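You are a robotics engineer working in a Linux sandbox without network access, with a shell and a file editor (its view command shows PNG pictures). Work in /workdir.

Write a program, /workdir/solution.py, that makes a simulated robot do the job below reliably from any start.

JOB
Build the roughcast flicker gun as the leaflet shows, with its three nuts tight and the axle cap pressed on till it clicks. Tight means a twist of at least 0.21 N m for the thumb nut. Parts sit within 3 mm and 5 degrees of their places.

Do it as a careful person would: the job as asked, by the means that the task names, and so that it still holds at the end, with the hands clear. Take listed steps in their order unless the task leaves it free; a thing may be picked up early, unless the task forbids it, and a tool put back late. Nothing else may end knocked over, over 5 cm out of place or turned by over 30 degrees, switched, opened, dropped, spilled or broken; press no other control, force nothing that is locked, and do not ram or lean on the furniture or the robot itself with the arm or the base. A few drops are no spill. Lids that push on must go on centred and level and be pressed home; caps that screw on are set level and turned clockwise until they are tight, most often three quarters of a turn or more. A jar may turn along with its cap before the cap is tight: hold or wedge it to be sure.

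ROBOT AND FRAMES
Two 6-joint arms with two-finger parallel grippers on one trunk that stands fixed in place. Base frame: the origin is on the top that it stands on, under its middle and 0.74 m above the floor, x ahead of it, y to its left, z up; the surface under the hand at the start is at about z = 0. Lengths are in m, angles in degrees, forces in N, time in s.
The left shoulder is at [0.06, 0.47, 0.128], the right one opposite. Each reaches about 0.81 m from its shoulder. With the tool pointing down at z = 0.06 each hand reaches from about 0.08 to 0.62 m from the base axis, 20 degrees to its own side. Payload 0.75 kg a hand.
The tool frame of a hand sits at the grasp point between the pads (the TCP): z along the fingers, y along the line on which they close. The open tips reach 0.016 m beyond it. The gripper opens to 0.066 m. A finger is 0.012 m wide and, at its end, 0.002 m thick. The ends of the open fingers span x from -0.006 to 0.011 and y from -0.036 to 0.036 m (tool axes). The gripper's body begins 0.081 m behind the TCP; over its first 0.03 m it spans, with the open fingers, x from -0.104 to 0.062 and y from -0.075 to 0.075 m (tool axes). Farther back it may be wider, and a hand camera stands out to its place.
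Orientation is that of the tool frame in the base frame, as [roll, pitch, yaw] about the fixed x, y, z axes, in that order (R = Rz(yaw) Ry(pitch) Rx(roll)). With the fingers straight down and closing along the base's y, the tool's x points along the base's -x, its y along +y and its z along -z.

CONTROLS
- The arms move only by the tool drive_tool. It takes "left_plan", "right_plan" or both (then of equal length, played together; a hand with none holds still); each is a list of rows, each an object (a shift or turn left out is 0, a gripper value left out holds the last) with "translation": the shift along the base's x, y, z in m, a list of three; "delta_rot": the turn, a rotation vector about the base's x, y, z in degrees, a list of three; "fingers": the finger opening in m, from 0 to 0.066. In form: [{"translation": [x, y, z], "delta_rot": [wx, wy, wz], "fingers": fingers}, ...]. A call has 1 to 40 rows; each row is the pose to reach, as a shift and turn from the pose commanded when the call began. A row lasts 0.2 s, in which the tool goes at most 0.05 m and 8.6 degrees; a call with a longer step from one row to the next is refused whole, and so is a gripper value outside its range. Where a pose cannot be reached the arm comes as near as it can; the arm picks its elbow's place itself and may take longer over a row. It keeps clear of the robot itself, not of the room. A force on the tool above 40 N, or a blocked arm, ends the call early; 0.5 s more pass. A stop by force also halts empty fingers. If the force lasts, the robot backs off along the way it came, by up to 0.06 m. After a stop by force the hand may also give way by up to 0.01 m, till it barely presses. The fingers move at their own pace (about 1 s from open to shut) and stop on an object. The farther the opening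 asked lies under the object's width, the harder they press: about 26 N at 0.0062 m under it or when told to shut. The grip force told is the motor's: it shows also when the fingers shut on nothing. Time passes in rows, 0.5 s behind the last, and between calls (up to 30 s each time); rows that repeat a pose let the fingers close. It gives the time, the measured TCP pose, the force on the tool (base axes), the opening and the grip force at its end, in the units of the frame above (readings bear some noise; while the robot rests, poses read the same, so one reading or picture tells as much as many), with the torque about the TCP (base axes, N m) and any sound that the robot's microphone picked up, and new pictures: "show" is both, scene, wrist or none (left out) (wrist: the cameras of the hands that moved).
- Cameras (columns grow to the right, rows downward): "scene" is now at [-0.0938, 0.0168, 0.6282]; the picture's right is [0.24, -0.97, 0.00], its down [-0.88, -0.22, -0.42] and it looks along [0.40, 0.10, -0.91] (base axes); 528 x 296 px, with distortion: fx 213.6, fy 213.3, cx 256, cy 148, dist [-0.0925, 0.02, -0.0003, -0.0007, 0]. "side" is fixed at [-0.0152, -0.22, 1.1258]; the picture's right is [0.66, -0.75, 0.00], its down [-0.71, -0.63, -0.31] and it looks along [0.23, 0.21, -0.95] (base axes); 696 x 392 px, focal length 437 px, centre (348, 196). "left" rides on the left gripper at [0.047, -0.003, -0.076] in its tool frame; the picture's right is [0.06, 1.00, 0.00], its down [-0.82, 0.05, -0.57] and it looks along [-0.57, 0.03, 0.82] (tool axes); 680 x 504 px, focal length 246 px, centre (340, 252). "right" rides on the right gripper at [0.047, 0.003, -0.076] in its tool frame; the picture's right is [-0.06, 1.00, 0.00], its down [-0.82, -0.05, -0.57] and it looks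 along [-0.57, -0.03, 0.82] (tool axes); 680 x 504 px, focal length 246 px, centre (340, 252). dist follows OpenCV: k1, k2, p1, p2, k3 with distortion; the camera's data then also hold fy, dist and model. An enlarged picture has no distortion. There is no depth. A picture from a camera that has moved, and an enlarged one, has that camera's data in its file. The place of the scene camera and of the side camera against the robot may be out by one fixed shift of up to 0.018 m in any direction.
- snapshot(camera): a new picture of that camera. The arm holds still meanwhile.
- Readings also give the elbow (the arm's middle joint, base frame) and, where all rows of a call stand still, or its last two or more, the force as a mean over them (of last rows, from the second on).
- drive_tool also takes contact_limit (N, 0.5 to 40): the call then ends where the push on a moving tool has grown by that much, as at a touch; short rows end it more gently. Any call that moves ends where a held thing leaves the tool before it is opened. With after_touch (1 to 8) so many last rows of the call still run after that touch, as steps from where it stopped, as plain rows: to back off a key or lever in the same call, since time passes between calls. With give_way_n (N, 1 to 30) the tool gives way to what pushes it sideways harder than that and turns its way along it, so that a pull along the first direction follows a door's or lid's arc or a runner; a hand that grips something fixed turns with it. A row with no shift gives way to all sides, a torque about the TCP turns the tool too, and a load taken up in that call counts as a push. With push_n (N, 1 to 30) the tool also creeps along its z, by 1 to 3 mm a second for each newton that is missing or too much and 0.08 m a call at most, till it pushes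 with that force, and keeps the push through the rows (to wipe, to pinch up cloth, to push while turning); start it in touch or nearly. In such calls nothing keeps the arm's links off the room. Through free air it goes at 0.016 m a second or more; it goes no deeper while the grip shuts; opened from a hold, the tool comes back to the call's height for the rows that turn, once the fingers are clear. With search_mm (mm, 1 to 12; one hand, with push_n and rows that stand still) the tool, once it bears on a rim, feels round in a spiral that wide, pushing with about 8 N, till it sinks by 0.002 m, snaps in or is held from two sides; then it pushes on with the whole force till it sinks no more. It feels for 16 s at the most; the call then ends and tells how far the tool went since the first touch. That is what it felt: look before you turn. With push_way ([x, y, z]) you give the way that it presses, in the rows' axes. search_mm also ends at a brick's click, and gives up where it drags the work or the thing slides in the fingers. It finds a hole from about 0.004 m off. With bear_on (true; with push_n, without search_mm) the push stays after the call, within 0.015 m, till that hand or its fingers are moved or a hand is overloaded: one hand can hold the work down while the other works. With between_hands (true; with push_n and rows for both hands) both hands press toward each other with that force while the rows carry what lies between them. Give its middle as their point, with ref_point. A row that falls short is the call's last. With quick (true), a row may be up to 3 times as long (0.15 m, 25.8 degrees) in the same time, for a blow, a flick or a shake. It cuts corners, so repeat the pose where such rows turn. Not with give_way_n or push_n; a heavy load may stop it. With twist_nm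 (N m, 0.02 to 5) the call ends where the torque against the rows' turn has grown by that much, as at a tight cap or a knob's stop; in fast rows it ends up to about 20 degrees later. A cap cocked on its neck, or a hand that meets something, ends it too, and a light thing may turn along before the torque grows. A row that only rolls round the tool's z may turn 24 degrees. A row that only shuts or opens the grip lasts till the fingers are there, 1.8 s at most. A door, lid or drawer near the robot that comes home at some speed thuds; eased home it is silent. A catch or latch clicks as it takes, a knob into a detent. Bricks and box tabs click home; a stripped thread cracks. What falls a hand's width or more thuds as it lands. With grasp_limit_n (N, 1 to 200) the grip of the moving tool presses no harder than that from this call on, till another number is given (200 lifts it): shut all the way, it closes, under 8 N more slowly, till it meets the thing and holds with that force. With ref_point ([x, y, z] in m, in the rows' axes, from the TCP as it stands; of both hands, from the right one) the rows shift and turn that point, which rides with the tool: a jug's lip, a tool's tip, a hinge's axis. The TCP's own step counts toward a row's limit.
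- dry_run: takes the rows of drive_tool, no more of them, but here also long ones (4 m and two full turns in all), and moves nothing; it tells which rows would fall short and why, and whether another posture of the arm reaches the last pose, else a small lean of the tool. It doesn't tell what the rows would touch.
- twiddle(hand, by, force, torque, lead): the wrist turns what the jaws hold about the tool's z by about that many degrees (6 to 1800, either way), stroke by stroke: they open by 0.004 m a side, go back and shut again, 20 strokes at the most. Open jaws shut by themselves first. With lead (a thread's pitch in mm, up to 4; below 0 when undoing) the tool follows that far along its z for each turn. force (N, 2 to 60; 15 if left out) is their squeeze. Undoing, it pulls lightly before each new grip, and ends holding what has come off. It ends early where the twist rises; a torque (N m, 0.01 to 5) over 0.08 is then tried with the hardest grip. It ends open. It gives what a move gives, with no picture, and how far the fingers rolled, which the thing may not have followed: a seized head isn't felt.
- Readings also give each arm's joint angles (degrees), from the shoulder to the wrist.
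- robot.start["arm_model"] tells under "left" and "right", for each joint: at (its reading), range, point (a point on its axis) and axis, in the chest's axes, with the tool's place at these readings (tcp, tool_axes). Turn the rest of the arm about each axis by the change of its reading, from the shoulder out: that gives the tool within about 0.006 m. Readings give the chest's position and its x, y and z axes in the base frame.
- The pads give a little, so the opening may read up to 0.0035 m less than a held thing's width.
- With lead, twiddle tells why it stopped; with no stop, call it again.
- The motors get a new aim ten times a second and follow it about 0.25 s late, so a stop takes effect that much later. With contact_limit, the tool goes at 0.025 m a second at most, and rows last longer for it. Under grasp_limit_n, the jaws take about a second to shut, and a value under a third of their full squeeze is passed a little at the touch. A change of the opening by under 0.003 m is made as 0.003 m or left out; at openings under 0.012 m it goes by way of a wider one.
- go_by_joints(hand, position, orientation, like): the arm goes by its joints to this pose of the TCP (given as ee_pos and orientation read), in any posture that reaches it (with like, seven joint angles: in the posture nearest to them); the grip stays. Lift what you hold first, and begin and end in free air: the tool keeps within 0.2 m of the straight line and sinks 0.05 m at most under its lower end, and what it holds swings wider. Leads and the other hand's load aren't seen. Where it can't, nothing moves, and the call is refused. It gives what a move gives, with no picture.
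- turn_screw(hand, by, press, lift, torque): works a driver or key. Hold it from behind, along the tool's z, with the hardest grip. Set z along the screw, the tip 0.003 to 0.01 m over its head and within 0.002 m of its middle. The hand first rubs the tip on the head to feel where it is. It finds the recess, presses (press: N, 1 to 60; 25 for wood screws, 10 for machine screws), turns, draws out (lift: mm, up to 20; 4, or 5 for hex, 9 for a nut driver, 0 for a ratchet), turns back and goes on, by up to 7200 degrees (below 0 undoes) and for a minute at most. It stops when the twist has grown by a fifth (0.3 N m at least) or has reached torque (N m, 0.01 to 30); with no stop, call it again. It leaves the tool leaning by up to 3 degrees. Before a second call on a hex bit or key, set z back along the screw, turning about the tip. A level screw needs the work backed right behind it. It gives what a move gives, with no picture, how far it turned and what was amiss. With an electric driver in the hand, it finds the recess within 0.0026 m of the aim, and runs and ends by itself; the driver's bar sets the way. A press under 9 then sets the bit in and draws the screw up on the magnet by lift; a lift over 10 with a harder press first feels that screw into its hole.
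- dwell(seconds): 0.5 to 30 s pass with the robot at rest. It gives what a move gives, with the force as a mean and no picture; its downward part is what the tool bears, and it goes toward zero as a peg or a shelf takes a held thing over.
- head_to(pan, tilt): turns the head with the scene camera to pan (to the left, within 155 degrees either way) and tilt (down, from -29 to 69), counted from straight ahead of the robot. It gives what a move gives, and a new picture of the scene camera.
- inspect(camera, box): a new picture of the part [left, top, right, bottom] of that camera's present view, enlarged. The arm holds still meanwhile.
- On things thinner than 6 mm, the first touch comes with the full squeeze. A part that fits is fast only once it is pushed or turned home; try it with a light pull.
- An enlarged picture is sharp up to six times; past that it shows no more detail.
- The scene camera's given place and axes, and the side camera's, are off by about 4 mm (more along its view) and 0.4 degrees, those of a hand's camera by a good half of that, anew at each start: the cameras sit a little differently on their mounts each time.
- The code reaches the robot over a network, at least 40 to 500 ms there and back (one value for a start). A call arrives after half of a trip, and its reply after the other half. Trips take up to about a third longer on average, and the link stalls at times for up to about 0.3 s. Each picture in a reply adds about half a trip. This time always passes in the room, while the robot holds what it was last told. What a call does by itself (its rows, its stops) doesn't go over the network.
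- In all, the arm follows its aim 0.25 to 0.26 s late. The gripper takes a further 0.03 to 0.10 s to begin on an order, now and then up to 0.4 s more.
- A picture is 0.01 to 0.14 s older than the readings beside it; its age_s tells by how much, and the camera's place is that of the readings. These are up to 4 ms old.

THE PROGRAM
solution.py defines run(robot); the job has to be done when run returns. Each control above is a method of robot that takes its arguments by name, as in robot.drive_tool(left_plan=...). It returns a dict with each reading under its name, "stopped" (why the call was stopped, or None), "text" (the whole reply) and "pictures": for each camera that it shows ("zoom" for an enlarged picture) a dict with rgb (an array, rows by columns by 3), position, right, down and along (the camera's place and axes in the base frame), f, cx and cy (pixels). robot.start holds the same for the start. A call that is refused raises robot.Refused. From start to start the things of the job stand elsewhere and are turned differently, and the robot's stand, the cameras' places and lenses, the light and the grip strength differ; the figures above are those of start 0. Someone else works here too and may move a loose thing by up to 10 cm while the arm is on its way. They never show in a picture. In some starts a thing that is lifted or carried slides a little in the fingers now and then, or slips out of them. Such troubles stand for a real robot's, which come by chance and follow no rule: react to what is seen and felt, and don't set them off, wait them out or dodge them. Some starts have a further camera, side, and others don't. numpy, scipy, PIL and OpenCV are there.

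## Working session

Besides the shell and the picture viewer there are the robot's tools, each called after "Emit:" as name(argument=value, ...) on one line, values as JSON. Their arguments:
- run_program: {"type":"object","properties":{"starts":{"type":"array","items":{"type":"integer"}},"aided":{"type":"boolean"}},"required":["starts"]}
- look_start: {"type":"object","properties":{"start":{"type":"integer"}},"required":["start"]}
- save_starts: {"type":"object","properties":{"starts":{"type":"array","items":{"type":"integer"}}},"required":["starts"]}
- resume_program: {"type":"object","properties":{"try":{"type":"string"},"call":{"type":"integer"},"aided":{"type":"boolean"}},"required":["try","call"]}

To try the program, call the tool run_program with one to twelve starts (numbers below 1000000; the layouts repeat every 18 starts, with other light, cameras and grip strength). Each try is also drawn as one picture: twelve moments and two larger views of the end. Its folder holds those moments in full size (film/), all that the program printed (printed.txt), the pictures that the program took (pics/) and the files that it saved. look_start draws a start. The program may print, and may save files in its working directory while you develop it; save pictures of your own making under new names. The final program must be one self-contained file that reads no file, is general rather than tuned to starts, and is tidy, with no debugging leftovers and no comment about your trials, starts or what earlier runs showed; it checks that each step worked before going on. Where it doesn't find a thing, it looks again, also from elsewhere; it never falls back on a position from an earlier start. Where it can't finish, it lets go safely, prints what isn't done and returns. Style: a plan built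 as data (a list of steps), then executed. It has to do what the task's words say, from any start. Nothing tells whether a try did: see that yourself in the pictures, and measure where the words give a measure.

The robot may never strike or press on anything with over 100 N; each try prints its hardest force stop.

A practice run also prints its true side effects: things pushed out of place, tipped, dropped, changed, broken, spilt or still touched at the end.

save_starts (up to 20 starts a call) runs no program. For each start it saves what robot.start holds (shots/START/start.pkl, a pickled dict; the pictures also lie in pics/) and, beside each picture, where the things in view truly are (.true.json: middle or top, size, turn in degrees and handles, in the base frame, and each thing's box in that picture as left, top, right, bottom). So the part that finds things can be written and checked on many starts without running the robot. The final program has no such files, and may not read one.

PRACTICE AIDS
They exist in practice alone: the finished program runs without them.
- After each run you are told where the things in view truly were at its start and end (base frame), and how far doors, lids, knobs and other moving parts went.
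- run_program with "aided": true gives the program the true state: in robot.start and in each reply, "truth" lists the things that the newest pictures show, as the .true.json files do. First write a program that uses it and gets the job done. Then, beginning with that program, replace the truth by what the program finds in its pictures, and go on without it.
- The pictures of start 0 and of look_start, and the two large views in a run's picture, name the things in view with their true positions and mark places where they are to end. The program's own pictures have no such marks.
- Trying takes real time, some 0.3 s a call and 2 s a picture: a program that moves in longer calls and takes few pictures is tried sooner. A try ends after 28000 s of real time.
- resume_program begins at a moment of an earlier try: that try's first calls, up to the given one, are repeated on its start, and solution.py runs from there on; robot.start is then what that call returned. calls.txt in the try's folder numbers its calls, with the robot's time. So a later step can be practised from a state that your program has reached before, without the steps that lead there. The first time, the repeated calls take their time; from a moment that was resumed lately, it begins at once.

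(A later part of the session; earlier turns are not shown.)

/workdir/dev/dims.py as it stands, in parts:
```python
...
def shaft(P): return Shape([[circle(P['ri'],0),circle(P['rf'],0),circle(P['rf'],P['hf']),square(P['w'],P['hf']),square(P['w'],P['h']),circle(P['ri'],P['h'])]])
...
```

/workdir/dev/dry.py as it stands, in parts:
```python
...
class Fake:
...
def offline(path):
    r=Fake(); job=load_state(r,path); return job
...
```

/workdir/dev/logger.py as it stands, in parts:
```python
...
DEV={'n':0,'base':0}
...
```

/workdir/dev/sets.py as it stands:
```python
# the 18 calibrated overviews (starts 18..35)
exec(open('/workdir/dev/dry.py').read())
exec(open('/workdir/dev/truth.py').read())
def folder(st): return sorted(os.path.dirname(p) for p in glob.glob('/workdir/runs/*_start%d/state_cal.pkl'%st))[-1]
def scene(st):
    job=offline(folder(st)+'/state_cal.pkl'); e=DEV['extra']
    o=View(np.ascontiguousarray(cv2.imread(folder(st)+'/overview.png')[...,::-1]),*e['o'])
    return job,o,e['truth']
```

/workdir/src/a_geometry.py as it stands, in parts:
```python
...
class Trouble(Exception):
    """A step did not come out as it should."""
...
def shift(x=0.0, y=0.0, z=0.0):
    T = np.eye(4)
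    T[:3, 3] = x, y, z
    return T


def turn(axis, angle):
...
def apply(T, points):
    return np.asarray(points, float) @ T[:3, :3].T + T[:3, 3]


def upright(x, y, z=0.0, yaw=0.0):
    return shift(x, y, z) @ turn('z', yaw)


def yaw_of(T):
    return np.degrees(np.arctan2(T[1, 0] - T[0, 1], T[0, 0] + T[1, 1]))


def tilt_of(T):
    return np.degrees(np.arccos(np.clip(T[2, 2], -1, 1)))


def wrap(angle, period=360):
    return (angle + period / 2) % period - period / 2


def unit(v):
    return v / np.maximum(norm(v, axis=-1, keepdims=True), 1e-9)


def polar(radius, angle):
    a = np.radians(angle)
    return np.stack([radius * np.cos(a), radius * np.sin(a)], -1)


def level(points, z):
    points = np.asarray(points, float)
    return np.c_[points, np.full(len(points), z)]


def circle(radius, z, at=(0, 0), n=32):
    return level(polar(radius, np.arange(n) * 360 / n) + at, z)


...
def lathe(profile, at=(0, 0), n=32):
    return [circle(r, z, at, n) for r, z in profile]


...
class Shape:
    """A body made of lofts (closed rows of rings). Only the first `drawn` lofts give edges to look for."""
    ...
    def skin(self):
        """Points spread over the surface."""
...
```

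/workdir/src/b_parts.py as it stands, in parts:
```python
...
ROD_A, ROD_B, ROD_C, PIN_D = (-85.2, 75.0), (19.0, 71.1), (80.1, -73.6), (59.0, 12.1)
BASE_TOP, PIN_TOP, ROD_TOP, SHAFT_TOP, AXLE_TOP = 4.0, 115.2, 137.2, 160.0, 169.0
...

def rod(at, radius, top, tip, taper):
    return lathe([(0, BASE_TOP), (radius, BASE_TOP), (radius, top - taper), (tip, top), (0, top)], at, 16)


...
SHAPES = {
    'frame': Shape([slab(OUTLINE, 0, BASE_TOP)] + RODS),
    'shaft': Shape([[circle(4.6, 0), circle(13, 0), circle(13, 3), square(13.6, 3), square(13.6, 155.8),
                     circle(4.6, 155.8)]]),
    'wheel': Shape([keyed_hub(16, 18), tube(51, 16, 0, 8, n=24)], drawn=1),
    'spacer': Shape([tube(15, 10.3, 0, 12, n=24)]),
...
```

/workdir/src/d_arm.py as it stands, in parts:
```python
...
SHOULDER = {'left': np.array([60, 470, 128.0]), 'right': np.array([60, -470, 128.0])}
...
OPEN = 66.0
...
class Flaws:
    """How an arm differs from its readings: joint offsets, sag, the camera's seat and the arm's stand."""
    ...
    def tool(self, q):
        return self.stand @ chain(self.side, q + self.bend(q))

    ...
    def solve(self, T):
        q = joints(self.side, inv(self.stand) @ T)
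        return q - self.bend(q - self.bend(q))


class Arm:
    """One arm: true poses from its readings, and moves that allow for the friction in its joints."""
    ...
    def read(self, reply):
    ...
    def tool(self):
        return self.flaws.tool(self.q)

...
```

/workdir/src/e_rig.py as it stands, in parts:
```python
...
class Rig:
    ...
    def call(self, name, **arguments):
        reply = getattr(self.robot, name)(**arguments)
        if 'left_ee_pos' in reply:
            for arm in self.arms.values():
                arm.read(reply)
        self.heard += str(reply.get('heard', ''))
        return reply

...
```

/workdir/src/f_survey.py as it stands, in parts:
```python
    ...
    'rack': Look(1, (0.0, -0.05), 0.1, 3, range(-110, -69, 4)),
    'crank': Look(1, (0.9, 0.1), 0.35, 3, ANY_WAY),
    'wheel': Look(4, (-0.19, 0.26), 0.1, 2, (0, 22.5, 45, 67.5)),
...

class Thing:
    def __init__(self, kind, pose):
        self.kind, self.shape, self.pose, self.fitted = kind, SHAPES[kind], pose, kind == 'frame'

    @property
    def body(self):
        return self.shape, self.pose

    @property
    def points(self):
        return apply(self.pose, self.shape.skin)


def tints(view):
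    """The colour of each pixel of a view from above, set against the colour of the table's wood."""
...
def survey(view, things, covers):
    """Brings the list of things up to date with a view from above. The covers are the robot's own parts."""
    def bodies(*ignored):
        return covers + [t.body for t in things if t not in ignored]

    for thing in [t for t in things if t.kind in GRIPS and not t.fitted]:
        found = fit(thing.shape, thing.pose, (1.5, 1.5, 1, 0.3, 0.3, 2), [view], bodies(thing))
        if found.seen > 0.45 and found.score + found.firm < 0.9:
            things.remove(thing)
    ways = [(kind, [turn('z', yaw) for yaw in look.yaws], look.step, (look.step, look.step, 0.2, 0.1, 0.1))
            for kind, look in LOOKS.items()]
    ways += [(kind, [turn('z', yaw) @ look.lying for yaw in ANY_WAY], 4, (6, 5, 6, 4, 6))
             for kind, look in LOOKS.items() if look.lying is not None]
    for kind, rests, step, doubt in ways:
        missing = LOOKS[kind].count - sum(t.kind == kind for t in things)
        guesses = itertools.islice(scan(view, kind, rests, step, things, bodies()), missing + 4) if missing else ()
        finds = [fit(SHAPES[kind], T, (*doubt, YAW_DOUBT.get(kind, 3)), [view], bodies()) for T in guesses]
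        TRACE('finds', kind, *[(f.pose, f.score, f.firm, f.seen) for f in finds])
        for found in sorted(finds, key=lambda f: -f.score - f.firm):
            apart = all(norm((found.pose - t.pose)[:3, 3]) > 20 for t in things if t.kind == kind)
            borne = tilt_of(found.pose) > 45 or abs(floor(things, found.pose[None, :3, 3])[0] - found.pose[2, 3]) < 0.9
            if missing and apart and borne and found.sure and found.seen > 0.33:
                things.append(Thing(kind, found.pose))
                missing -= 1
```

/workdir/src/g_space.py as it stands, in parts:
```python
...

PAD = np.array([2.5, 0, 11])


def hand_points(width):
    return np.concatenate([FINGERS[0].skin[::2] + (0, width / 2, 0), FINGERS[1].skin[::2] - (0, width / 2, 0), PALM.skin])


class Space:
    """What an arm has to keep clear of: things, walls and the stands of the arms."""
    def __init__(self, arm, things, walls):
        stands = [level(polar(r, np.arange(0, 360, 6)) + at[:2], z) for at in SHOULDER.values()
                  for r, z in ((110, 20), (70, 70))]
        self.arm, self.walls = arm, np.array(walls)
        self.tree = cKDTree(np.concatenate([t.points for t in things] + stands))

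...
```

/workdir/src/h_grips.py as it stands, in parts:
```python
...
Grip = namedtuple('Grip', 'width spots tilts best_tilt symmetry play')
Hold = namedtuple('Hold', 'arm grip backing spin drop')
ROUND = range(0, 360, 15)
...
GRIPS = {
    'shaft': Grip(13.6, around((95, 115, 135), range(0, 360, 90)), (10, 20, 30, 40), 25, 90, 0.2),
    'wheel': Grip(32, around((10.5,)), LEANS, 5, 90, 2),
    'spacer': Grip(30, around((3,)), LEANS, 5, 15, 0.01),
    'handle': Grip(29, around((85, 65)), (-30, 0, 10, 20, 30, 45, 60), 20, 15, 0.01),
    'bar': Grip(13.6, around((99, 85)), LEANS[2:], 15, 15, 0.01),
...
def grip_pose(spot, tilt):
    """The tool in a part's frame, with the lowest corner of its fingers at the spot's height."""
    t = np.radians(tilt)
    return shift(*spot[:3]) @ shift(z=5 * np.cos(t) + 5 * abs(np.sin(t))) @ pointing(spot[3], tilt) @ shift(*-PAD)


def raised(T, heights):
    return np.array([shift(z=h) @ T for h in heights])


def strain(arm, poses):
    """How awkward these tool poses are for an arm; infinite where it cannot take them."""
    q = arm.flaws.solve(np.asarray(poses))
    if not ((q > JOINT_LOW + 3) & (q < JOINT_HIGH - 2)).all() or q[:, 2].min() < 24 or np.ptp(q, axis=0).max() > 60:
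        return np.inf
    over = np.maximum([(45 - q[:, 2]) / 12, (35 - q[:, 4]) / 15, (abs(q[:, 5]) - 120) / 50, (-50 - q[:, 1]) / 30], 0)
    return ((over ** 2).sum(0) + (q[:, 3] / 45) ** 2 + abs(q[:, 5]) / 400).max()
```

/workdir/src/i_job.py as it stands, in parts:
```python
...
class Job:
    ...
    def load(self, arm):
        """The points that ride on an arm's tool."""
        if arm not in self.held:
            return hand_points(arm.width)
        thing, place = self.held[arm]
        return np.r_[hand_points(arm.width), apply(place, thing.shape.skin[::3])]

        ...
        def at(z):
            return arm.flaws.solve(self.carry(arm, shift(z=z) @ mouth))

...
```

View /tmp/m.png

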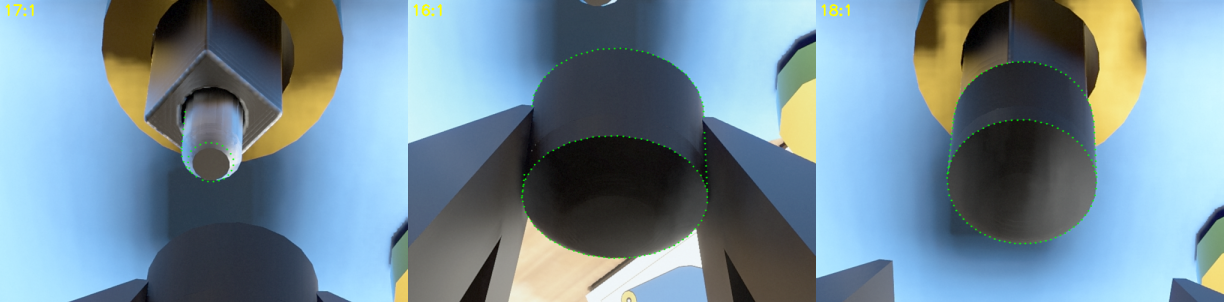

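```bash
cd /workdir && python3 - <<'E'
p='src/b_parts.py'; s=open(p).read()
s=s.replace('''def rod(at, radius, top, tip, taper):
    return lathe([(0, BASE_TOP), (radius, BASE_TOP),''','''def rod(at, radius, top, tip, taper, foot=BASE_TOP):
    return lathe([(0, foot), (radius, foot),''')
a=s.index("    'tip': "); b=s.index("    'crank': ")
s=s[:a]+'''    'rod': Shape([rod((0, 0), 4, ROD_TOP, 3.05, 1.8, 121)]),
    'axle': Shape([rod((0, 0), 4, AXLE_TOP, 2.55, 2.2, SHAFT_TOP)]),
'''+s[b:]
open(p,'w').write(s)
p='src/f_survey.py'; s=open(p).read()
s=s.replace('''class Thing:
    def __init__(self, kind, pose):
        self.kind, self.shape, self.pose, self.fitted = kind, SHAPES[kind], pose, kind == 'frame'
''','''class Thing:
    """Something on the table. It is loose, held, fitted (a part of the gun) or fixed."""

    def __init__(self, kind, pose):
        self.kind, self.shape, self.pose = kind, SHAPES[kind], pose
        self.state = 'loose' if kind in GRIPS else 'fitted' if kind == 'frame' else 'fixed'
''')
s=s.replace("if t.kind in GRIPS and not t.fitted]","if t.state == 'loose']")
open(p,'w').write(s)
p='src/e_rig.py'; s=open(p).read()
s=s.replace('''        reply = getattr(self.robot, name)(**arguments)
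''','''        try:
            reply = getattr(self.robot, name)(**arguments)
        except self.robot.Refused as refusal:
            raise Trouble('%s was refused: %s' % (name, refusal))
''')
s=s.replace("str(reply.get('heard', ''))","str(reply.get('heard') or '')")
open(p,'w').write(s)
p='src/h_grips.py'; s=open(p).read()
s=s.replace("'arm grip backing spin drop'","'cost arm thing pose grip backing spin drop'")
s+='''

Step = namedtuple('Step', 'name action kind at seat guide top mouths wiggle', defaults=[None, None, (), 4])
HOVER, LIFT = 24.0, 50.0


class Bench:
    """What is known of the table, and plans for taking the parts and placing them."""

    def __init__(self, arms, things, walls):
        self.arms, self.things, self.walls = arms, things, walls
        self.rng = np.random.default_rng(0)

    def all(self, state, kind=None):
        return [t for t in self.things if t.state == state and kind in (None, t.kind)]

    @property
    def frame(self):
        return self.all('fitted', 'frame')[0]

    def space(self, arm, *ignored):
        return Space(arm, [t for t in self.things if t not in ignored], self.walls)

    def seat(self, step, spin=0.0):
        """Where a part is to end. What goes on the shaft follows the shaft."""
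        frame = self.frame.pose
        if step.guide != 'shaft':
            return upright(*apply(frame, (*step.at, 0))[:2], step.seat, yaw_of(frame) + spin)
        top = self.all('fitted', 'shaft')[0].pose @ shift(z=SHAFT_TOP - BASE_TOP)
        return upright(*top[:2, 3], step.seat, yaw_of(frame) + wrap(yaw_of(top) - yaw_of(frame), 90) + spin)

    def shift_gun(self, old, new):
        """Slides the frame and all that is on it over the table, as some pose on it is seen to have changed."""
        spin = yaw_of(new @ inv(old))
        change = upright(*(new - turn('z', spin) @ old)[:2, 3], 0, spin)
        for thing in self.all('fitted'):
            thing.pose = change @ thing.pose

    def choose(self, thing, seat, top, whim=0.0):
        """The best hold to take a thing, carry it over the height `top` and lower it toward a seat, or None.

        Whim adds chance to the choice, so that a hold that has failed need not come again.
        """
        spec, rise = GRIPS[thing.kind], top + HOVER - seat[2, 3]
        drops = np.r_[np.arange(0, rise - HOVER, 6), rise - 10, rise + 10]
        open_hand, tight_hand = hand_points(min(spec.width + 26, OPEN)), hand_points(spec.width + 4)
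        spaces = {arm: (self.space(arm, thing), self.space(arm)) for arm in self.arms}
        poses = [thing.pose]
        if thing.kind in ('handle', 'bar', 'spacer') and tilt_of(thing.pose) > 45:
            poses.append(thing.pose @ shift(z=thing.shape.high[2]) @ turn('y', 180))

        @functools.cache
        def take_strain(arm, end, spot, tilt):
            return strain(arm, raised(poses[end] @ grip_pose(spot, tilt), (0, LIFT)))

        @functools.cache
        def put_strain(arm, spot, tilt):
            return strain(arm, raised(seat @ grip_pose(spot, tilt), (max(rise - 100, 0), rise + 10)))

        @functools.cache
        def take_room(arm, end, spot, tilt):
            tool, (others, everything) = poses[end] @ grip_pose(spot, tilt), spaces[arm]
            for reach in (45, 65, 85, 110) if apply(tool, open_hand)[:, 2].min() > 0.5 else ():
                back = unit((0, 0, 1) - tool[:3, 2]) * reach
                if everything.gap(arm.flaws.solve(shift(*back) @ tool), open_hand) > 9:
                    way = [shift(*back * k / 3) @ tool for k in range(3)] + [shift(z=LIFT) @ tool]
                    gap = min(others.gap(q, open_hand) for q in arm.flaws.solve(np.array(way)))
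                    return (((20 - gap) / 9) ** 2 if gap > 3 else np.inf), shift(*back)
            return np.inf, None

        @functools.cache
        def put_room(arm, spot, tilt):
            reached = np.inf
            for drop, q in zip(drops[::-1], arm.flaws.solve(raised(seat @ grip_pose(spot, tilt), drops[::-1]))):
                if spaces[arm][0].gap(q, tight_hand, 6) < 2.8:
                    break
                reached = drop
            return (reached / 25 if reached <= max(min(rise - HOVER - 20, 75), 0) else np.inf), reached

        options, best = [], None
        for arm, end, spot, tilt in itertools.product(spaces, range(len(poses)), spec.spots, spec.tilts):
            first = take_strain(arm, end, spot, tilt) + ((tilt - spec.best_tilt) / 18) ** 2 + whim * self.rng.random()
            for spin in range(0, 360, spec.symmetry) if first < np.inf else ():
                turned = (*spot[:3], (spot[3] + spin) % 360)
                options.append((first + put_strain(arm, turned, tilt), arm, end, spot, turned, tilt))
        for cost, arm, end, spot, turned, tilt in sorted(options, key=lambda o: o[0]):
            least = best.cost if best else np.inf
            if cost >= least:
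                break
            if cost + put_room(arm, turned, tilt)[0] < least:
                (a, backing), (b, drop) = take_room(arm, end, spot, tilt), put_room(arm, turned, tilt)
                if cost + a + b < least:
                    best = Hold(cost + a + b, arm, thing, poses[end], grip_pose(spot, tilt), backing, turned[3] - spot[3], drop)
        return best

    def spare_places(self, thing):
        """Free upright poses on the table for a thing, those within easy reach first."""
        spec, points = GRIPS[thing.kind], thing.shape.skin[::3]
        others = cKDTree(np.concatenate([t.points for t in self.things if t is not thing] + STAND_POINTS)[:, :2])
        yaws = yaw_of(self.frame.pose) + np.arange(0, spec.symmetry, 45 if spec.symmetry == 360 else 90)
        options = []
        for x, y, yaw in itertools.product(range(120, 521, 40), range(-400, 401, 40), yaws):
            pose = upright(x, y, 0, yaw)
            room = others.query(apply(pose, points)[:, :2], distance_upper_bound=70)[0].min()
            if room > 25:
                options.append((np.hypot(x - 220, y / 1.5) - 3 * min(room, 70), pose))
        return [pose for _, pose in sorted(options, key=lambda o: o[0])]

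    def detour(self, thing, step, later):
        """A hold and a spare place that bring a thing to where the bench `later` has a hold for its step."""
        best, least, found = None, np.inf, 0
        for place in self.spare_places(thing)[:60]:
            double = Thing(thing.kind, place)
            then = Bench(self.arms, [t for t in later.things if t is not thing] + [double], self.walls)
            second = then.choose(double, then.seat(step), step.top)
            first = second and self.choose(thing, place, 10)
            if first:
                found += 1
                if first.cost + second.cost < least:
                    best, least = (first, place @ turn('z', first.spin)), first.cost + second.cost
            if found == 4:
                break
        return best

    def ahead(self, steps):
        """The bench as it will be after these steps."""
        later = Bench(self.arms, [t for t in self.things if t.state != 'loose' or all(s.kind != t.kind for s in steps)], self.walls)
        for step in steps:
            later.things.append(Thing(step.kind, later.seat(step)))
            later.things[-1].state = 'fitted'
        return later
'''
open(p,'w').write(s)
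p='src/g_space.py'; s=open(p).read()
s=s.replace('''        stands = [level(polar(r, np.arange(0, 360, 6)) + at[:2], z) for at in SHOULDER.values()
                  for r, z in ((110, 20), (70, 70))]
''','').replace("+ stands))","+ STAND_POINTS))")
s=s.replace("PAD = np.array([2.5, 0, 11])\n","""PAD = np.array([2.5, 0, 11])
STAND_POINTS = [circle(r, z, at[:2], 60) for at in SHOULDER.values() for r, z in ((110, 20), (70, 70))]
""")
open(p,'w').write(s)
E
cp src/i_job.py dev/old_job.txt
cat > /tmp/t5.py <<'E'
exec(open('/workdir/dev/sets.py').read())
AXLE, ON_SHAFT = (0, 0), ('shaft', AXLE_TOP, [SHAFT_TOP])
P=[Step('shaft','mount','shaft',AXLE,4,'frame',AXLE_TOP)]+[Step(k,'mount',k,AXLE,z,*ON_SHAFT) for k,z in zip(['wheel','spacer']*4,(7,25,37,55,67,85,97))]+[
Step('handle','m','handle',ROD_A,4,'frame',ROD_TOP),Step('bar','m','bar',PIN_D,4,'frame',PIN_TOP+20),Step('hood','m','hood',AXLE,4,None,AXLE_TOP),Step('plate','m','plate',AXLE,117,None,AXLE_TOP)]+[
Step('nut','m','nut',a,129,'rod',ROD_TOP) for a in (ROD_A,ROD_B,ROD_C)]+[Step('crank','m','crank',AXLE,143,*ON_SHAFT),Step('cap','m','cap',AXLE,160,'axle',AXLE_TOP)]
for st in map(int,sys.argv[1:]):
    job,o,ts=scene(st); arms=list(job.rig.arms.values())
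    t=tints(o); g=np.median(np.diff(t)[110:560,:,0],0); d=np.convolve(g[:380],np.repeat((-.1,.1),10),'valid')
    b=Bench(arms,[Thing(*x) for x in pickle.load(open('/tmp/things%d.pkl'%st,'rb'))],(760,830-d.argmax()+10)); out=[]; t0=time.time()
    early=b.choose(b.all('loose','crank')[0],upright(200,0),10)
    for step in P:
        hs=[h for h in (b.choose(t,b.seat(step),step.top) for t in b.all('loose',step.kind)) if h]
        if not hs:
            out.append('NONE:%s'%step.kind); 
            for t in b.all('loose',step.kind)[:1]: b.things.remove(t)
            t=Thing(step.kind,b.seat(step)); t.state='fitted'; b.things.append(t); continue
        h=min(hs,key=lambda h:h.cost); h.thing.pose=b.seat(step,h.spin); h.thing.state='fitted'
        out.append('%s%s%.1f'%(step.kind[:2],h.arm.side[0].upper(),h.cost))
    print(st,'%.0fs'%(time.time()-t0),*out,'early',early and round(early.cost,1),flush=True)
E
python3 - <<'E'
p='/workdir/dev/sets.py'; s=open(p).read()
s=s.replace("    job=offline(folder(st)+'/state_cal.pkl'); e=DEV['extra']\n","""    d=pickle.load(open(folder(st)+'/state_cal.pkl','rb')); e=d['extra']; job=Fake(); job.rig=Fake(); job.rig.arms={}
    for side,v in d['arms'].items():
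        a=job.rig.arms[side]=Arm.__new__(Arm); a.flaws=Flaws(side,v.pop('values')); a.__dict__.update(v)
""")
open(p,'w').write(s)
E
echo > src/i_job.py; export OMP_NUM_THREADS=1 OPENBLAS_NUM_THREADS=1; (python3 /tmp/t5.py $(seq 18 26) > /tmp/o1 2>&1 & python3 /tmp/t5.py $(seq 27 35) > /tmp/o2 2>&1; wait); cat /tmp/o1 /tmp/o2
```

```text
18 41s shL0.2 whL2.3 spR2.4 whL1.5 spR1.7 whL0.6 spR1.3 whR1.3 haL0.1 baL0.2 hoR3.3 plL0.2 nuL0.3 nuL0.7 nuR0.3 crL4.3 caR1.4 early 3.1
19 23s shL0.5 whL2.3 spL2.8 whL1.2 spR1.8 whL0.1 spR1.7 whR2.2 haL0.3 baL1.4 hoR4.0 plL0.2 nuL0.0 nuL2.2 nuR0.1 NONE:crank caR2.1 early 2.2
20 35s shL0.4 whL2.5 spR2.8 whL1.6 spR1.8 whR1.3 spL1.2 whR1.3 haL1.2 baL1.1 hoR3.7 plL0.3 nuL0.0 nuR1.3 nuR0.5 crL3.8 caR1.3 early 1.5
21 34s shL0.4 whL2.4 spR3.0 whL1.2 spR3.8 whL0.3 NONE:spacer whR1.3 haL0.5 baL1.3 hoR3.2 plL0.2 nuL0.0 nuR1.3 nuR1.1 NONE:crank caR1.3 early 1.1
22 29s shL0.4 whL2.4 spR3.0 whL1.4 spR1.9 whR1.1 NONE:spacer whR1.1 haL0.0 baL1.1 hoR3.8 plL0.2 nuL0.0 nuL1.2 nuL0.4 crR3.0 caR1.3 early None
23 37s shL0.4 whL2.4 spR3.5 whL2.0 spR2.5 whL1.3 spR2.0 whR2.6 haL0.0 baL1.1 hoR3.9 plL0.2 nuL0.0 nuL1.4 nuR0.6 NONE:crank caL1.3 early 3.0
24 25s shL0.3 whL2.3 spR2.8 whL1.1 spR1.7 whL0.2 spR1.3 whR1.0 haL0.2 baL1.0 hoR3.6 plL0.2 nuL0.0 nuL1.5 nuR1.9 crL6.0 caR1.3 early 3.1
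25 41s shL0.2 whL2.3 spL2.4 whL1.7 spR1.4 whR1.0 spR0.7 whR1.0 haL0.1 baL0.3 hoR2.6 plL0.2 nuL0.8 nuR1.3 nuR3.0 crL3.0 NONE:cap early None
26 41s shL0.5 whL2.4 spR3.0 whR2.3 spR1.8 whR1.4 spR4.5 whL3.2 haL3.7 baL1.6 hoR3.6 plL0.2 nuL0.1 nuL1.5 nuR0.1 NONE:crank caR1.7 early 4.1
27 44s shL0.4 whL2.3 spL2.2 whL1.2 spR6.4 whL0.1 spR5.5 whR6.4 haL4.1 baL0.2 hoL6.1 plL0.2 nuL0.0 nuL0.3 nuL0.3 crR5.9 caR6.7 early 1.0
28 36s shL0.3 whL2.4 spL2.1 whL1.5 spR1.7 whR0.9 spR1.2 whR1.2 haL1.2 baL1.0 hoR3.1 plL0.5 nuL0.1 nuL1.6 nuR2.7 crL0.4 caR1.4 early 1.0
29 55s shL0.3 whL2.4 spL2.8 whL1.2 spR5.9 whL0.2 spR5.0 whL2.0 haL2.3 baL0.1 hoR8.3 plL0.2 nuL0.0 nuL0.1 nuL0.3 crL0.7 caR6.1 early 0.9
30 55s shL0.4 whL2.3 spR6.8 whL1.3 spR5.9 whL0.2 spR5.1 whL2.1 haL0.1 baL0.2 hoL3.7 plL0.2 nuL0.1 nuL0.0 nuL0.1 crL1.9 caR5.9 early 1.6
31 29s shL0.4 whL2.4 spR3.6 whL2.3 spR2.9 whL1.6 spR2.7 whR3.0 haL8.1 baL1.5 hoR4.4 plL0.2 nuL0.0 nuL1.4 nuR0.5 NONE:crank caR2.6 early 2.5
32 24s shL0.4 whL2.3 spR2.5 whL1.1 spR1.6 whR1.2 spR1.3 whR1.4 haL0.0 baL1.2 hoR3.6 plL0.2 nuL0.0 nuR1.5 nuR1.8 crL6.7 caR2.1 early 1.9
33 34s shL0.3 whL2.4 spL2.4 whR2.3 spR1.4 whR1.4 spR1.2 whL3.2 haL0.0 baL1.1 hoR3.5 plL0.2 nuL0.1 nuL1.4 nuR1.2 crR8.7 caR1.9 early 3.9
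34 23s shL0.4 whL2.4 spR2.6 whL1.3 spR1.6 whL0.9 spR1.6 whR1.2 haL0.0 baL1.1 NONE:hood plL0.2 nuL0.6 nuR1.4 nuR0.6 crR3.1 caR1.8 early 2.7
35 28s shL0.5 whL2.5 spR2.5 whL1.3 spR1.8 whR1.0 spR2.6 whR1.3 haL0.2 baL1.1 hoR3.6 plL0.2 nuL0.0 nuL1.6 nuR0.0 crL4.2 caR1.9 early 2.4
```

```bash
cd /workdir && wc -l src/*.py dev/*.py dev/old_job.txt && cat src/a_geometry.py src/b_parts.py
```

```text
   192 src/a_geometry.py
    60 src/b_parts.py
   262 src/c_vision.py
   243 src/d_arm.py
   111 src/e_rig.py
   132 src/f_survey.py
    68 src/g_space.py
   175 src/h_grips.py
     1 src/i_job.py
    80 dev/base0.py
     7 dev/build.py
    94 dev/dims.py
    15 dev/dry.py
    55 dev/logger.py
    50 dev/look.py
    17 dev/meas.py
    15 dev/mont.py
    47 dev/ortho.py
    31 dev/reg5.py
    10 dev/sets.py
     8 dev/show.py
     8 dev/steps.py
    11 dev/truth.py
   342 dev/old_job.txt
  2034 total
"""Builds the roughcast flicker gun. Lengths are in mm and angles in degrees; poses are 4x4 matrices."""
import functools
import itertools
from collections import namedtuple

import cv2
import numpy as np
from numpy.linalg import inv, norm
from scipy.optimize import least_squares
from scipy.spatial import ConvexHull, cKDTree
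from scipy.spatial.transform import Rotation

cv2.setNumThreads(1)


class Trouble(Exception):
    """A step did not come out as it should."""


# ---------------------------------------------------------------- geometry

def shift(x=0.0, y=0.0, z=0.0):
    T = np.eye(4)
    T[:3, 3] = x, y, z
    return T


def turn(axis, angle):
    i, j = {'x': (1, 2), 'y': (2, 0), 'z': (0, 1)}[axis]
    T = np.eye(4)
    T[i, i] = T[j, j] = np.cos(np.radians(angle))
    T[j, i] = np.sin(np.radians(angle))
    T[i, j] = -T[j, i]
    return T


def twist(v):
    """The pose for a shift v[:3] and a rotation vector v[3:]."""
    T = shift(*v[:3])
    T[:3, :3] = cv2.Rodrigues(np.radians(np.array(v[3:], float)))[0]
    return T


def untwist(T):
    return np.r_[T[:3, 3], Rotation.from_matrix(T[:3, :3]).as_rotvec(degrees=True)]


def apply(T, points):
    return np.asarray(points, float) @ T[:3, :3].T + T[:3, 3]


def upright(x, y, z=0.0, yaw=0.0):
    return shift(x, y, z) @ turn('z', yaw)


def yaw_of(T):
    return np.degrees(np.arctan2(T[1, 0] - T[0, 1], T[0, 0] + T[1, 1]))


def tilt_of(T):
    return np.degrees(np.arccos(np.clip(T[2, 2], -1, 1)))


def wrap(angle, period=360):
    return (angle + period / 2) % period - period / 2


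def unit(v):
    return v / np.maximum(norm(v, axis=-1, keepdims=True), 1e-9)


def polar(radius, angle):
    a = np.radians(angle)
    return np.stack([radius * np.cos(a), radius * np.sin(a)], -1)


def level(points, z):
    points = np.asarray(points, float)
    return np.c_[points, np.full(len(points), z)]


def circle(radius, z, at=(0, 0), n=32):
    return level(polar(radius, np.arange(n) * 360 / n) + at, z)


def square(width, z):
    ring = circle(1, 0)[:, :2]
    return level(ring / abs(ring).max(1, keepdims=True) * width / 2, z)


def lathe(profile, at=(0, 0), n=32):
    return [circle(r, z, at, n) for r, z in profile]


def tube(outer, inner, z0, z1, at=(0, 0), n=32):
    return lathe([(inner, z0), (outer, z0), (outer, z1), (inner, z1)], at, n)


def slab(outline, z0, z1):
    middle = np.tile(np.mean(outline, 0), (len(outline), 1))
    return [level(middle, z0), level(outline, z0), level(outline, z1), level(middle, z1)]


def box(x0, x1, y0, y1, z0, z1):
    return slab([(x0, y0), (x1, y0), (x1, y1), (x0, y1)], z0, z1)


def strip(path, thickness, z0, z1):
    """An upright wall along a path."""
    path = np.asarray(path, float)
    side = unit(np.gradient(path, axis=0))[:, ::-1] * (thickness / 2, -thickness / 2)
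    middle, outline = np.r_[path, path[::-1]], np.r_[path + side, (path - side)[::-1]]
    return [level(middle, z0), level(outline, z0), level(outline, z1), level(middle, z1)]


class Shape:
    """A body made of lofts (closed rows of rings). Only the first `drawn` lofts give edges to look for."""

    def __init__(self, lofts, drawn=None, gap=3.0):
        quads, ends, sides = [], [], []
        for k, rings in enumerate(lofts):
            a = np.array(rings, float)
            b, d = np.roll(a, -1, 1), np.roll(a, -1, 0)
            q = np.stack([a, b, np.roll(b, -1, 0), d], 2)
            n = unit(np.cross(q[:, :, 2] - q[:, :, 0], q[:, :, 3] - q[:, :, 1]))
            quads.append(q.reshape(-1, 4, 3))
            if drawn is None or k < drawn:
                for axis, other in ((0, b), (1, d)):
                    ends.append(np.stack([a, other], 2).reshape(-1, 2, 3))
                    sides.append(np.stack([n, np.roll(n, 1, axis)], 2).reshape(-1, 2, 3))
        count = sum(map(len, quads[:drawn]))
        quads, ends, sides = map(np.concatenate, (quads, ends, sides))
        area = np.cross(quads[:, 2] - quads[:, 0], quads[:, 3] - quads[:, 1])
        real = norm(area, axis=1) > 1e-6
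        self.quads, self.normals = quads[real], unit(area[real])
        bend = (sides[:, 0] * sides[:, 1]).sum(1)
        real = (norm(ends[:, 1] - ends[:, 0], axis=1) > 1e-3) & (norm(sides, axis=2).min(1) > 0.5) & (bend < 0.99999)
        self.ends, self.sides, self.sharp = ends[real], sides[real], bend[real] < 0.8
        corners = self.quads.reshape(-1, 3)
        self.low, self.high = corners.min(0), corners.max(0)
        self.middle = (self.low + self.high) / 2
        self.radius = norm(corners - self.middle, axis=1).max()
        self.hull = corners[ConvexHull(corners).vertices]
        size = norm(area, axis=1) * (np.arange(len(area)) < count)
        faces = quads[np.searchsorted(np.cumsum(size), (np.arange(40) + 0.5) / 40 * size.sum())]
        self.dots = (faces * np.random.default_rng(0).dirichlet((3, 3, 3, 3), 40)[..., None]).sum(1)
        self.gap, self._skin = gap, None

    @property
    def skin(self):
        """Points spread over the surface."""
        if self._skin is None:
            points, gap = [], self.gap
            for a, b, c, d in self.quads:
                u = np.linspace(0, 1, 2 + int(max(norm(b - a), norm(c - d)) / gap * 1.5))[:, None, None]
                v = np.linspace(0, 1, 2 + int(max(norm(d - a), norm(c - b)) / gap * 1.5))[None, :, None]
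                points.append(((a + (b - a) * u) * (1 - v) + (d + (c - d) * u) * v).reshape(-1, 3))
            points = np.concatenate(points)
            self._skin = points[np.unique(np.round(points / gap), axis=0, return_index=True)[1]]
        return self._skin

    def hides(self, eye, points, slack=0.6):
        """Which points lie behind the body, seen from the eye (both in the body's frame)."""
        rays = points - eye
        reach = norm(rays, axis=1)
        rays = rays / reach[:, None]
        along = rays @ (self.middle - eye)
        near = (norm(self.middle - eye) ** 2 - along ** 2 < self.radius ** 2) & (along - self.radius < reach)
        hidden = np.zeros(len(points), bool)
        if near.any():
            q = self.quads - eye
            depth = (q[:, 0] * self.normals).sum(1)
            front = depth < 0
            q, d = q[front], rays[near].astype(np.float32)
            hit = (d * (reach[near, None] - slack).astype(np.float32)) @ (self.normals[front] / depth[front, None]).T.astype(np.float32) > 1
            for k in range(4):
                hit &= d @ unit(np.cross(q[:, k], q[:, (k + 1) % 4])).T.astype(np.float32) <= 0
            hidden[near] = hit.any(1)
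        return hidden

    def contour(self, eye, spacing):
        """Points and directions along the edges and outlines that face the eye (in the body's frame)."""
        facing = ((eye - self.ends[:, :1]) * self.sides).sum(2) > 0
        ends = self.ends[(facing.any(1) & self.sharp) | (facing[:, 0] != facing[:, 1])]
        span = ends[:, 1] - ends[:, 0]
        seen = norm(np.cross(span, unit(ends.mean(1) - eye)), axis=1) + 1e-9
        total = np.cumsum(seen)
        s = np.arange(spacing / 2, total[-1], spacing)
        k = np.searchsorted(total, s)
        points = ends[k, 1] - span[k] * ((total[k] - s) / seen[k])[:, None]
        keep = ~self.hides(eye, points)
        return points[keep], unit(span[k][keep])
# ---------------------------------------------------------------- the kit and the hand

ROD_A, ROD_B, ROD_C, PIN_D = (-85.2, 75.0), (19.0, 71.1), (80.1, -73.6), (59.0, 12.1)
BASE_TOP, PIN_TOP, ROD_TOP, SHAFT_TOP, AXLE_TOP = 4.0, 115.2, 137.2, 160.0, 169.0
PITCH = 1.25
OUTLINE = np.concatenate([polar(r, np.arange(a, b + 1, 15)) + at for at, r, a, b in (
    (ROD_A, 19.9, 90, 195), ((0, 0), 76, 210, 255), (ROD_C, 13.8, 270, 360),
    ((81.8, 30), 12.1, 0, 60), (ROD_B, 13.8, 60, 90))])
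HOOD_WALL = np.r_[polar(66.1, np.linspace(75, 270, 27)), [(40, -66.1), (80, -66.1)]]


def rod(at, radius, top, tip, taper, foot=BASE_TOP):
    return lathe([(0, foot), (radius, foot), (radius, top - taper), (tip, top), (0, top)], at, 16)


def keyed_hub(radius, height):
    return [square(14.8, 0), circle(radius, 0), circle(radius, height), square(14.8, height)]


def taper(*sections):
    """A loft through rectangles (x0, x1, y0, y1, z), z rising."""
    rings = [level([(x0, y0), (x1, y0), (x1, y1), (x0, y1)], z) for x0, x1, y0, y1, z in sections]
    return [np.tile(rings[0].mean(0), (4, 1))] + rings + [np.tile(rings[-1].mean(0), (4, 1))]


RODS = [rod((0, 0), 4, AXLE_TOP, 2.55, 2.2), rod(PIN_D, 3, PIN_TOP, 1.58, 4.6)] + [
    rod(at, 4, ROD_TOP, 3.05, 1.8) for at in (ROD_A, ROD_B, ROD_C)]
SHAPES = {
    'frame': Shape([slab(OUTLINE, 0, BASE_TOP)] + RODS),
    'shaft': Shape([[circle(4.6, 0), circle(13, 0), circle(13, 3), square(13.6, 3), square(13.6, 155.8),
                     circle(4.6, 155.8)]]),
    'wheel': Shape([keyed_hub(16, 18), tube(51, 16, 0, 8, n=24)], drawn=1),
    'spacer': Shape([tube(15, 10.3, 0, 12, n=24)]),
    'handle': Shape([lathe([(4.55, 0), (12, 0), (14.7, 28), (15.6, 56.3), (14.7, 84.6), (12, 112.6), (4.55, 112.6)],
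                           n=24)]),
    'bar': Shape([tube(6.8, 3.4, 0, 111, n=24)]),
    'hood': Shape([strip(HOOD_WALL, 1.8, 0, 113)] + [tube(7.5, 4.7, 0, 113, at, 16) for at in (ROD_B, ROD_C)]),
    'plate': Shape([slab(OUTLINE, 0, 4), tube(18, 10.7, 4, 26, n=24)] + [
        lathe([(4.8, 0), (5.3, 0), (5.3, 4.01), (4.8, 4.02)], at, 16) for at in (ROD_A, ROD_B, ROD_C)]),
    'nut': Shape([tube(14, 4.45, 4, 14, n=12), tube(8, 4.45, 0, 4, n=12)], drawn=1),
    'rod': Shape([rod((0, 0), 4, ROD_TOP, 3.05, 1.8, 121)]),
    'axle': Shape([rod((0, 0), 4, AXLE_TOP, 2.55, 2.2, SHAFT_TOP)]),
    'crank': Shape([keyed_hub(14.8, 14), box(13, 73, -7.5, 7.5, 0, 6),
                    lathe([(0, 6), (6, 6), (6, 12), (10.8, 17), (10.8, 47), (8.5, 50), (0, 50)], (66, 0), 20)]),
    'cap': Shape([lathe([(0, 0), (10, 0), (10, 13), (6, 15), (0, 16)], n=24)]),
    'rack': Shape([box(-27.5, 27.5, -100, 100, 0, 14)] + [lathe([(0, 14), (3, 14), (3, 44), (0, 44)], (0, y), 8)
                                                       for y in (-65, 0, 65)], drawn=1),
    'leaflet': Shape([taper((0, 8, -212, 212, 0), (149, 157, -212, 212, 257))], gap=8),
    'post': Shape([lathe([(0, 0), (52, 0), (52, 62), (34, 70), (34, 110), (0, 120)], n=16),
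                   taper((-24, 24, -24, 24, 110), (-150, -100, -24, 24, 500))], gap=8),
}

FINGER = (-28, 33, 7, 28, -55), (-22.5, 19.5, 5.9, 23, -40), (-1.6, 8.1, 0, 2, 16)
FINGER_FOOT = -24, 24, -4, 30, -81, -55
FINGERS = (Shape([taper(*FINGER), box(*FINGER_FOOT)], drawn=1),
           Shape([taper(*[(x0, x1, -y1, -y0, z) for x0, x1, y0, y1, z in FINGER]),
                  box(*FINGER_FOOT[:2], -FINGER_FOOT[3], -FINGER_FOOT[2], *FINGER_FOOT[4:])], drawn=1))
PALM = Shape([box(-27, 27, -78, 78, -112, -79), box(24, 65, -15, 15, -98, -68), box(-35, 35, -39, 39, -215, -112),
              taper((-78, -24, -33, 33, -143), (-115, -24, -33, 33, -110), (-107, -82, -33, 33, -80))], gap=7)
STAND = Shape([lathe([(0, 0), (112, 0), (112, 22), (75, 70), (75, 190), (0, 190)], n=12)])
```

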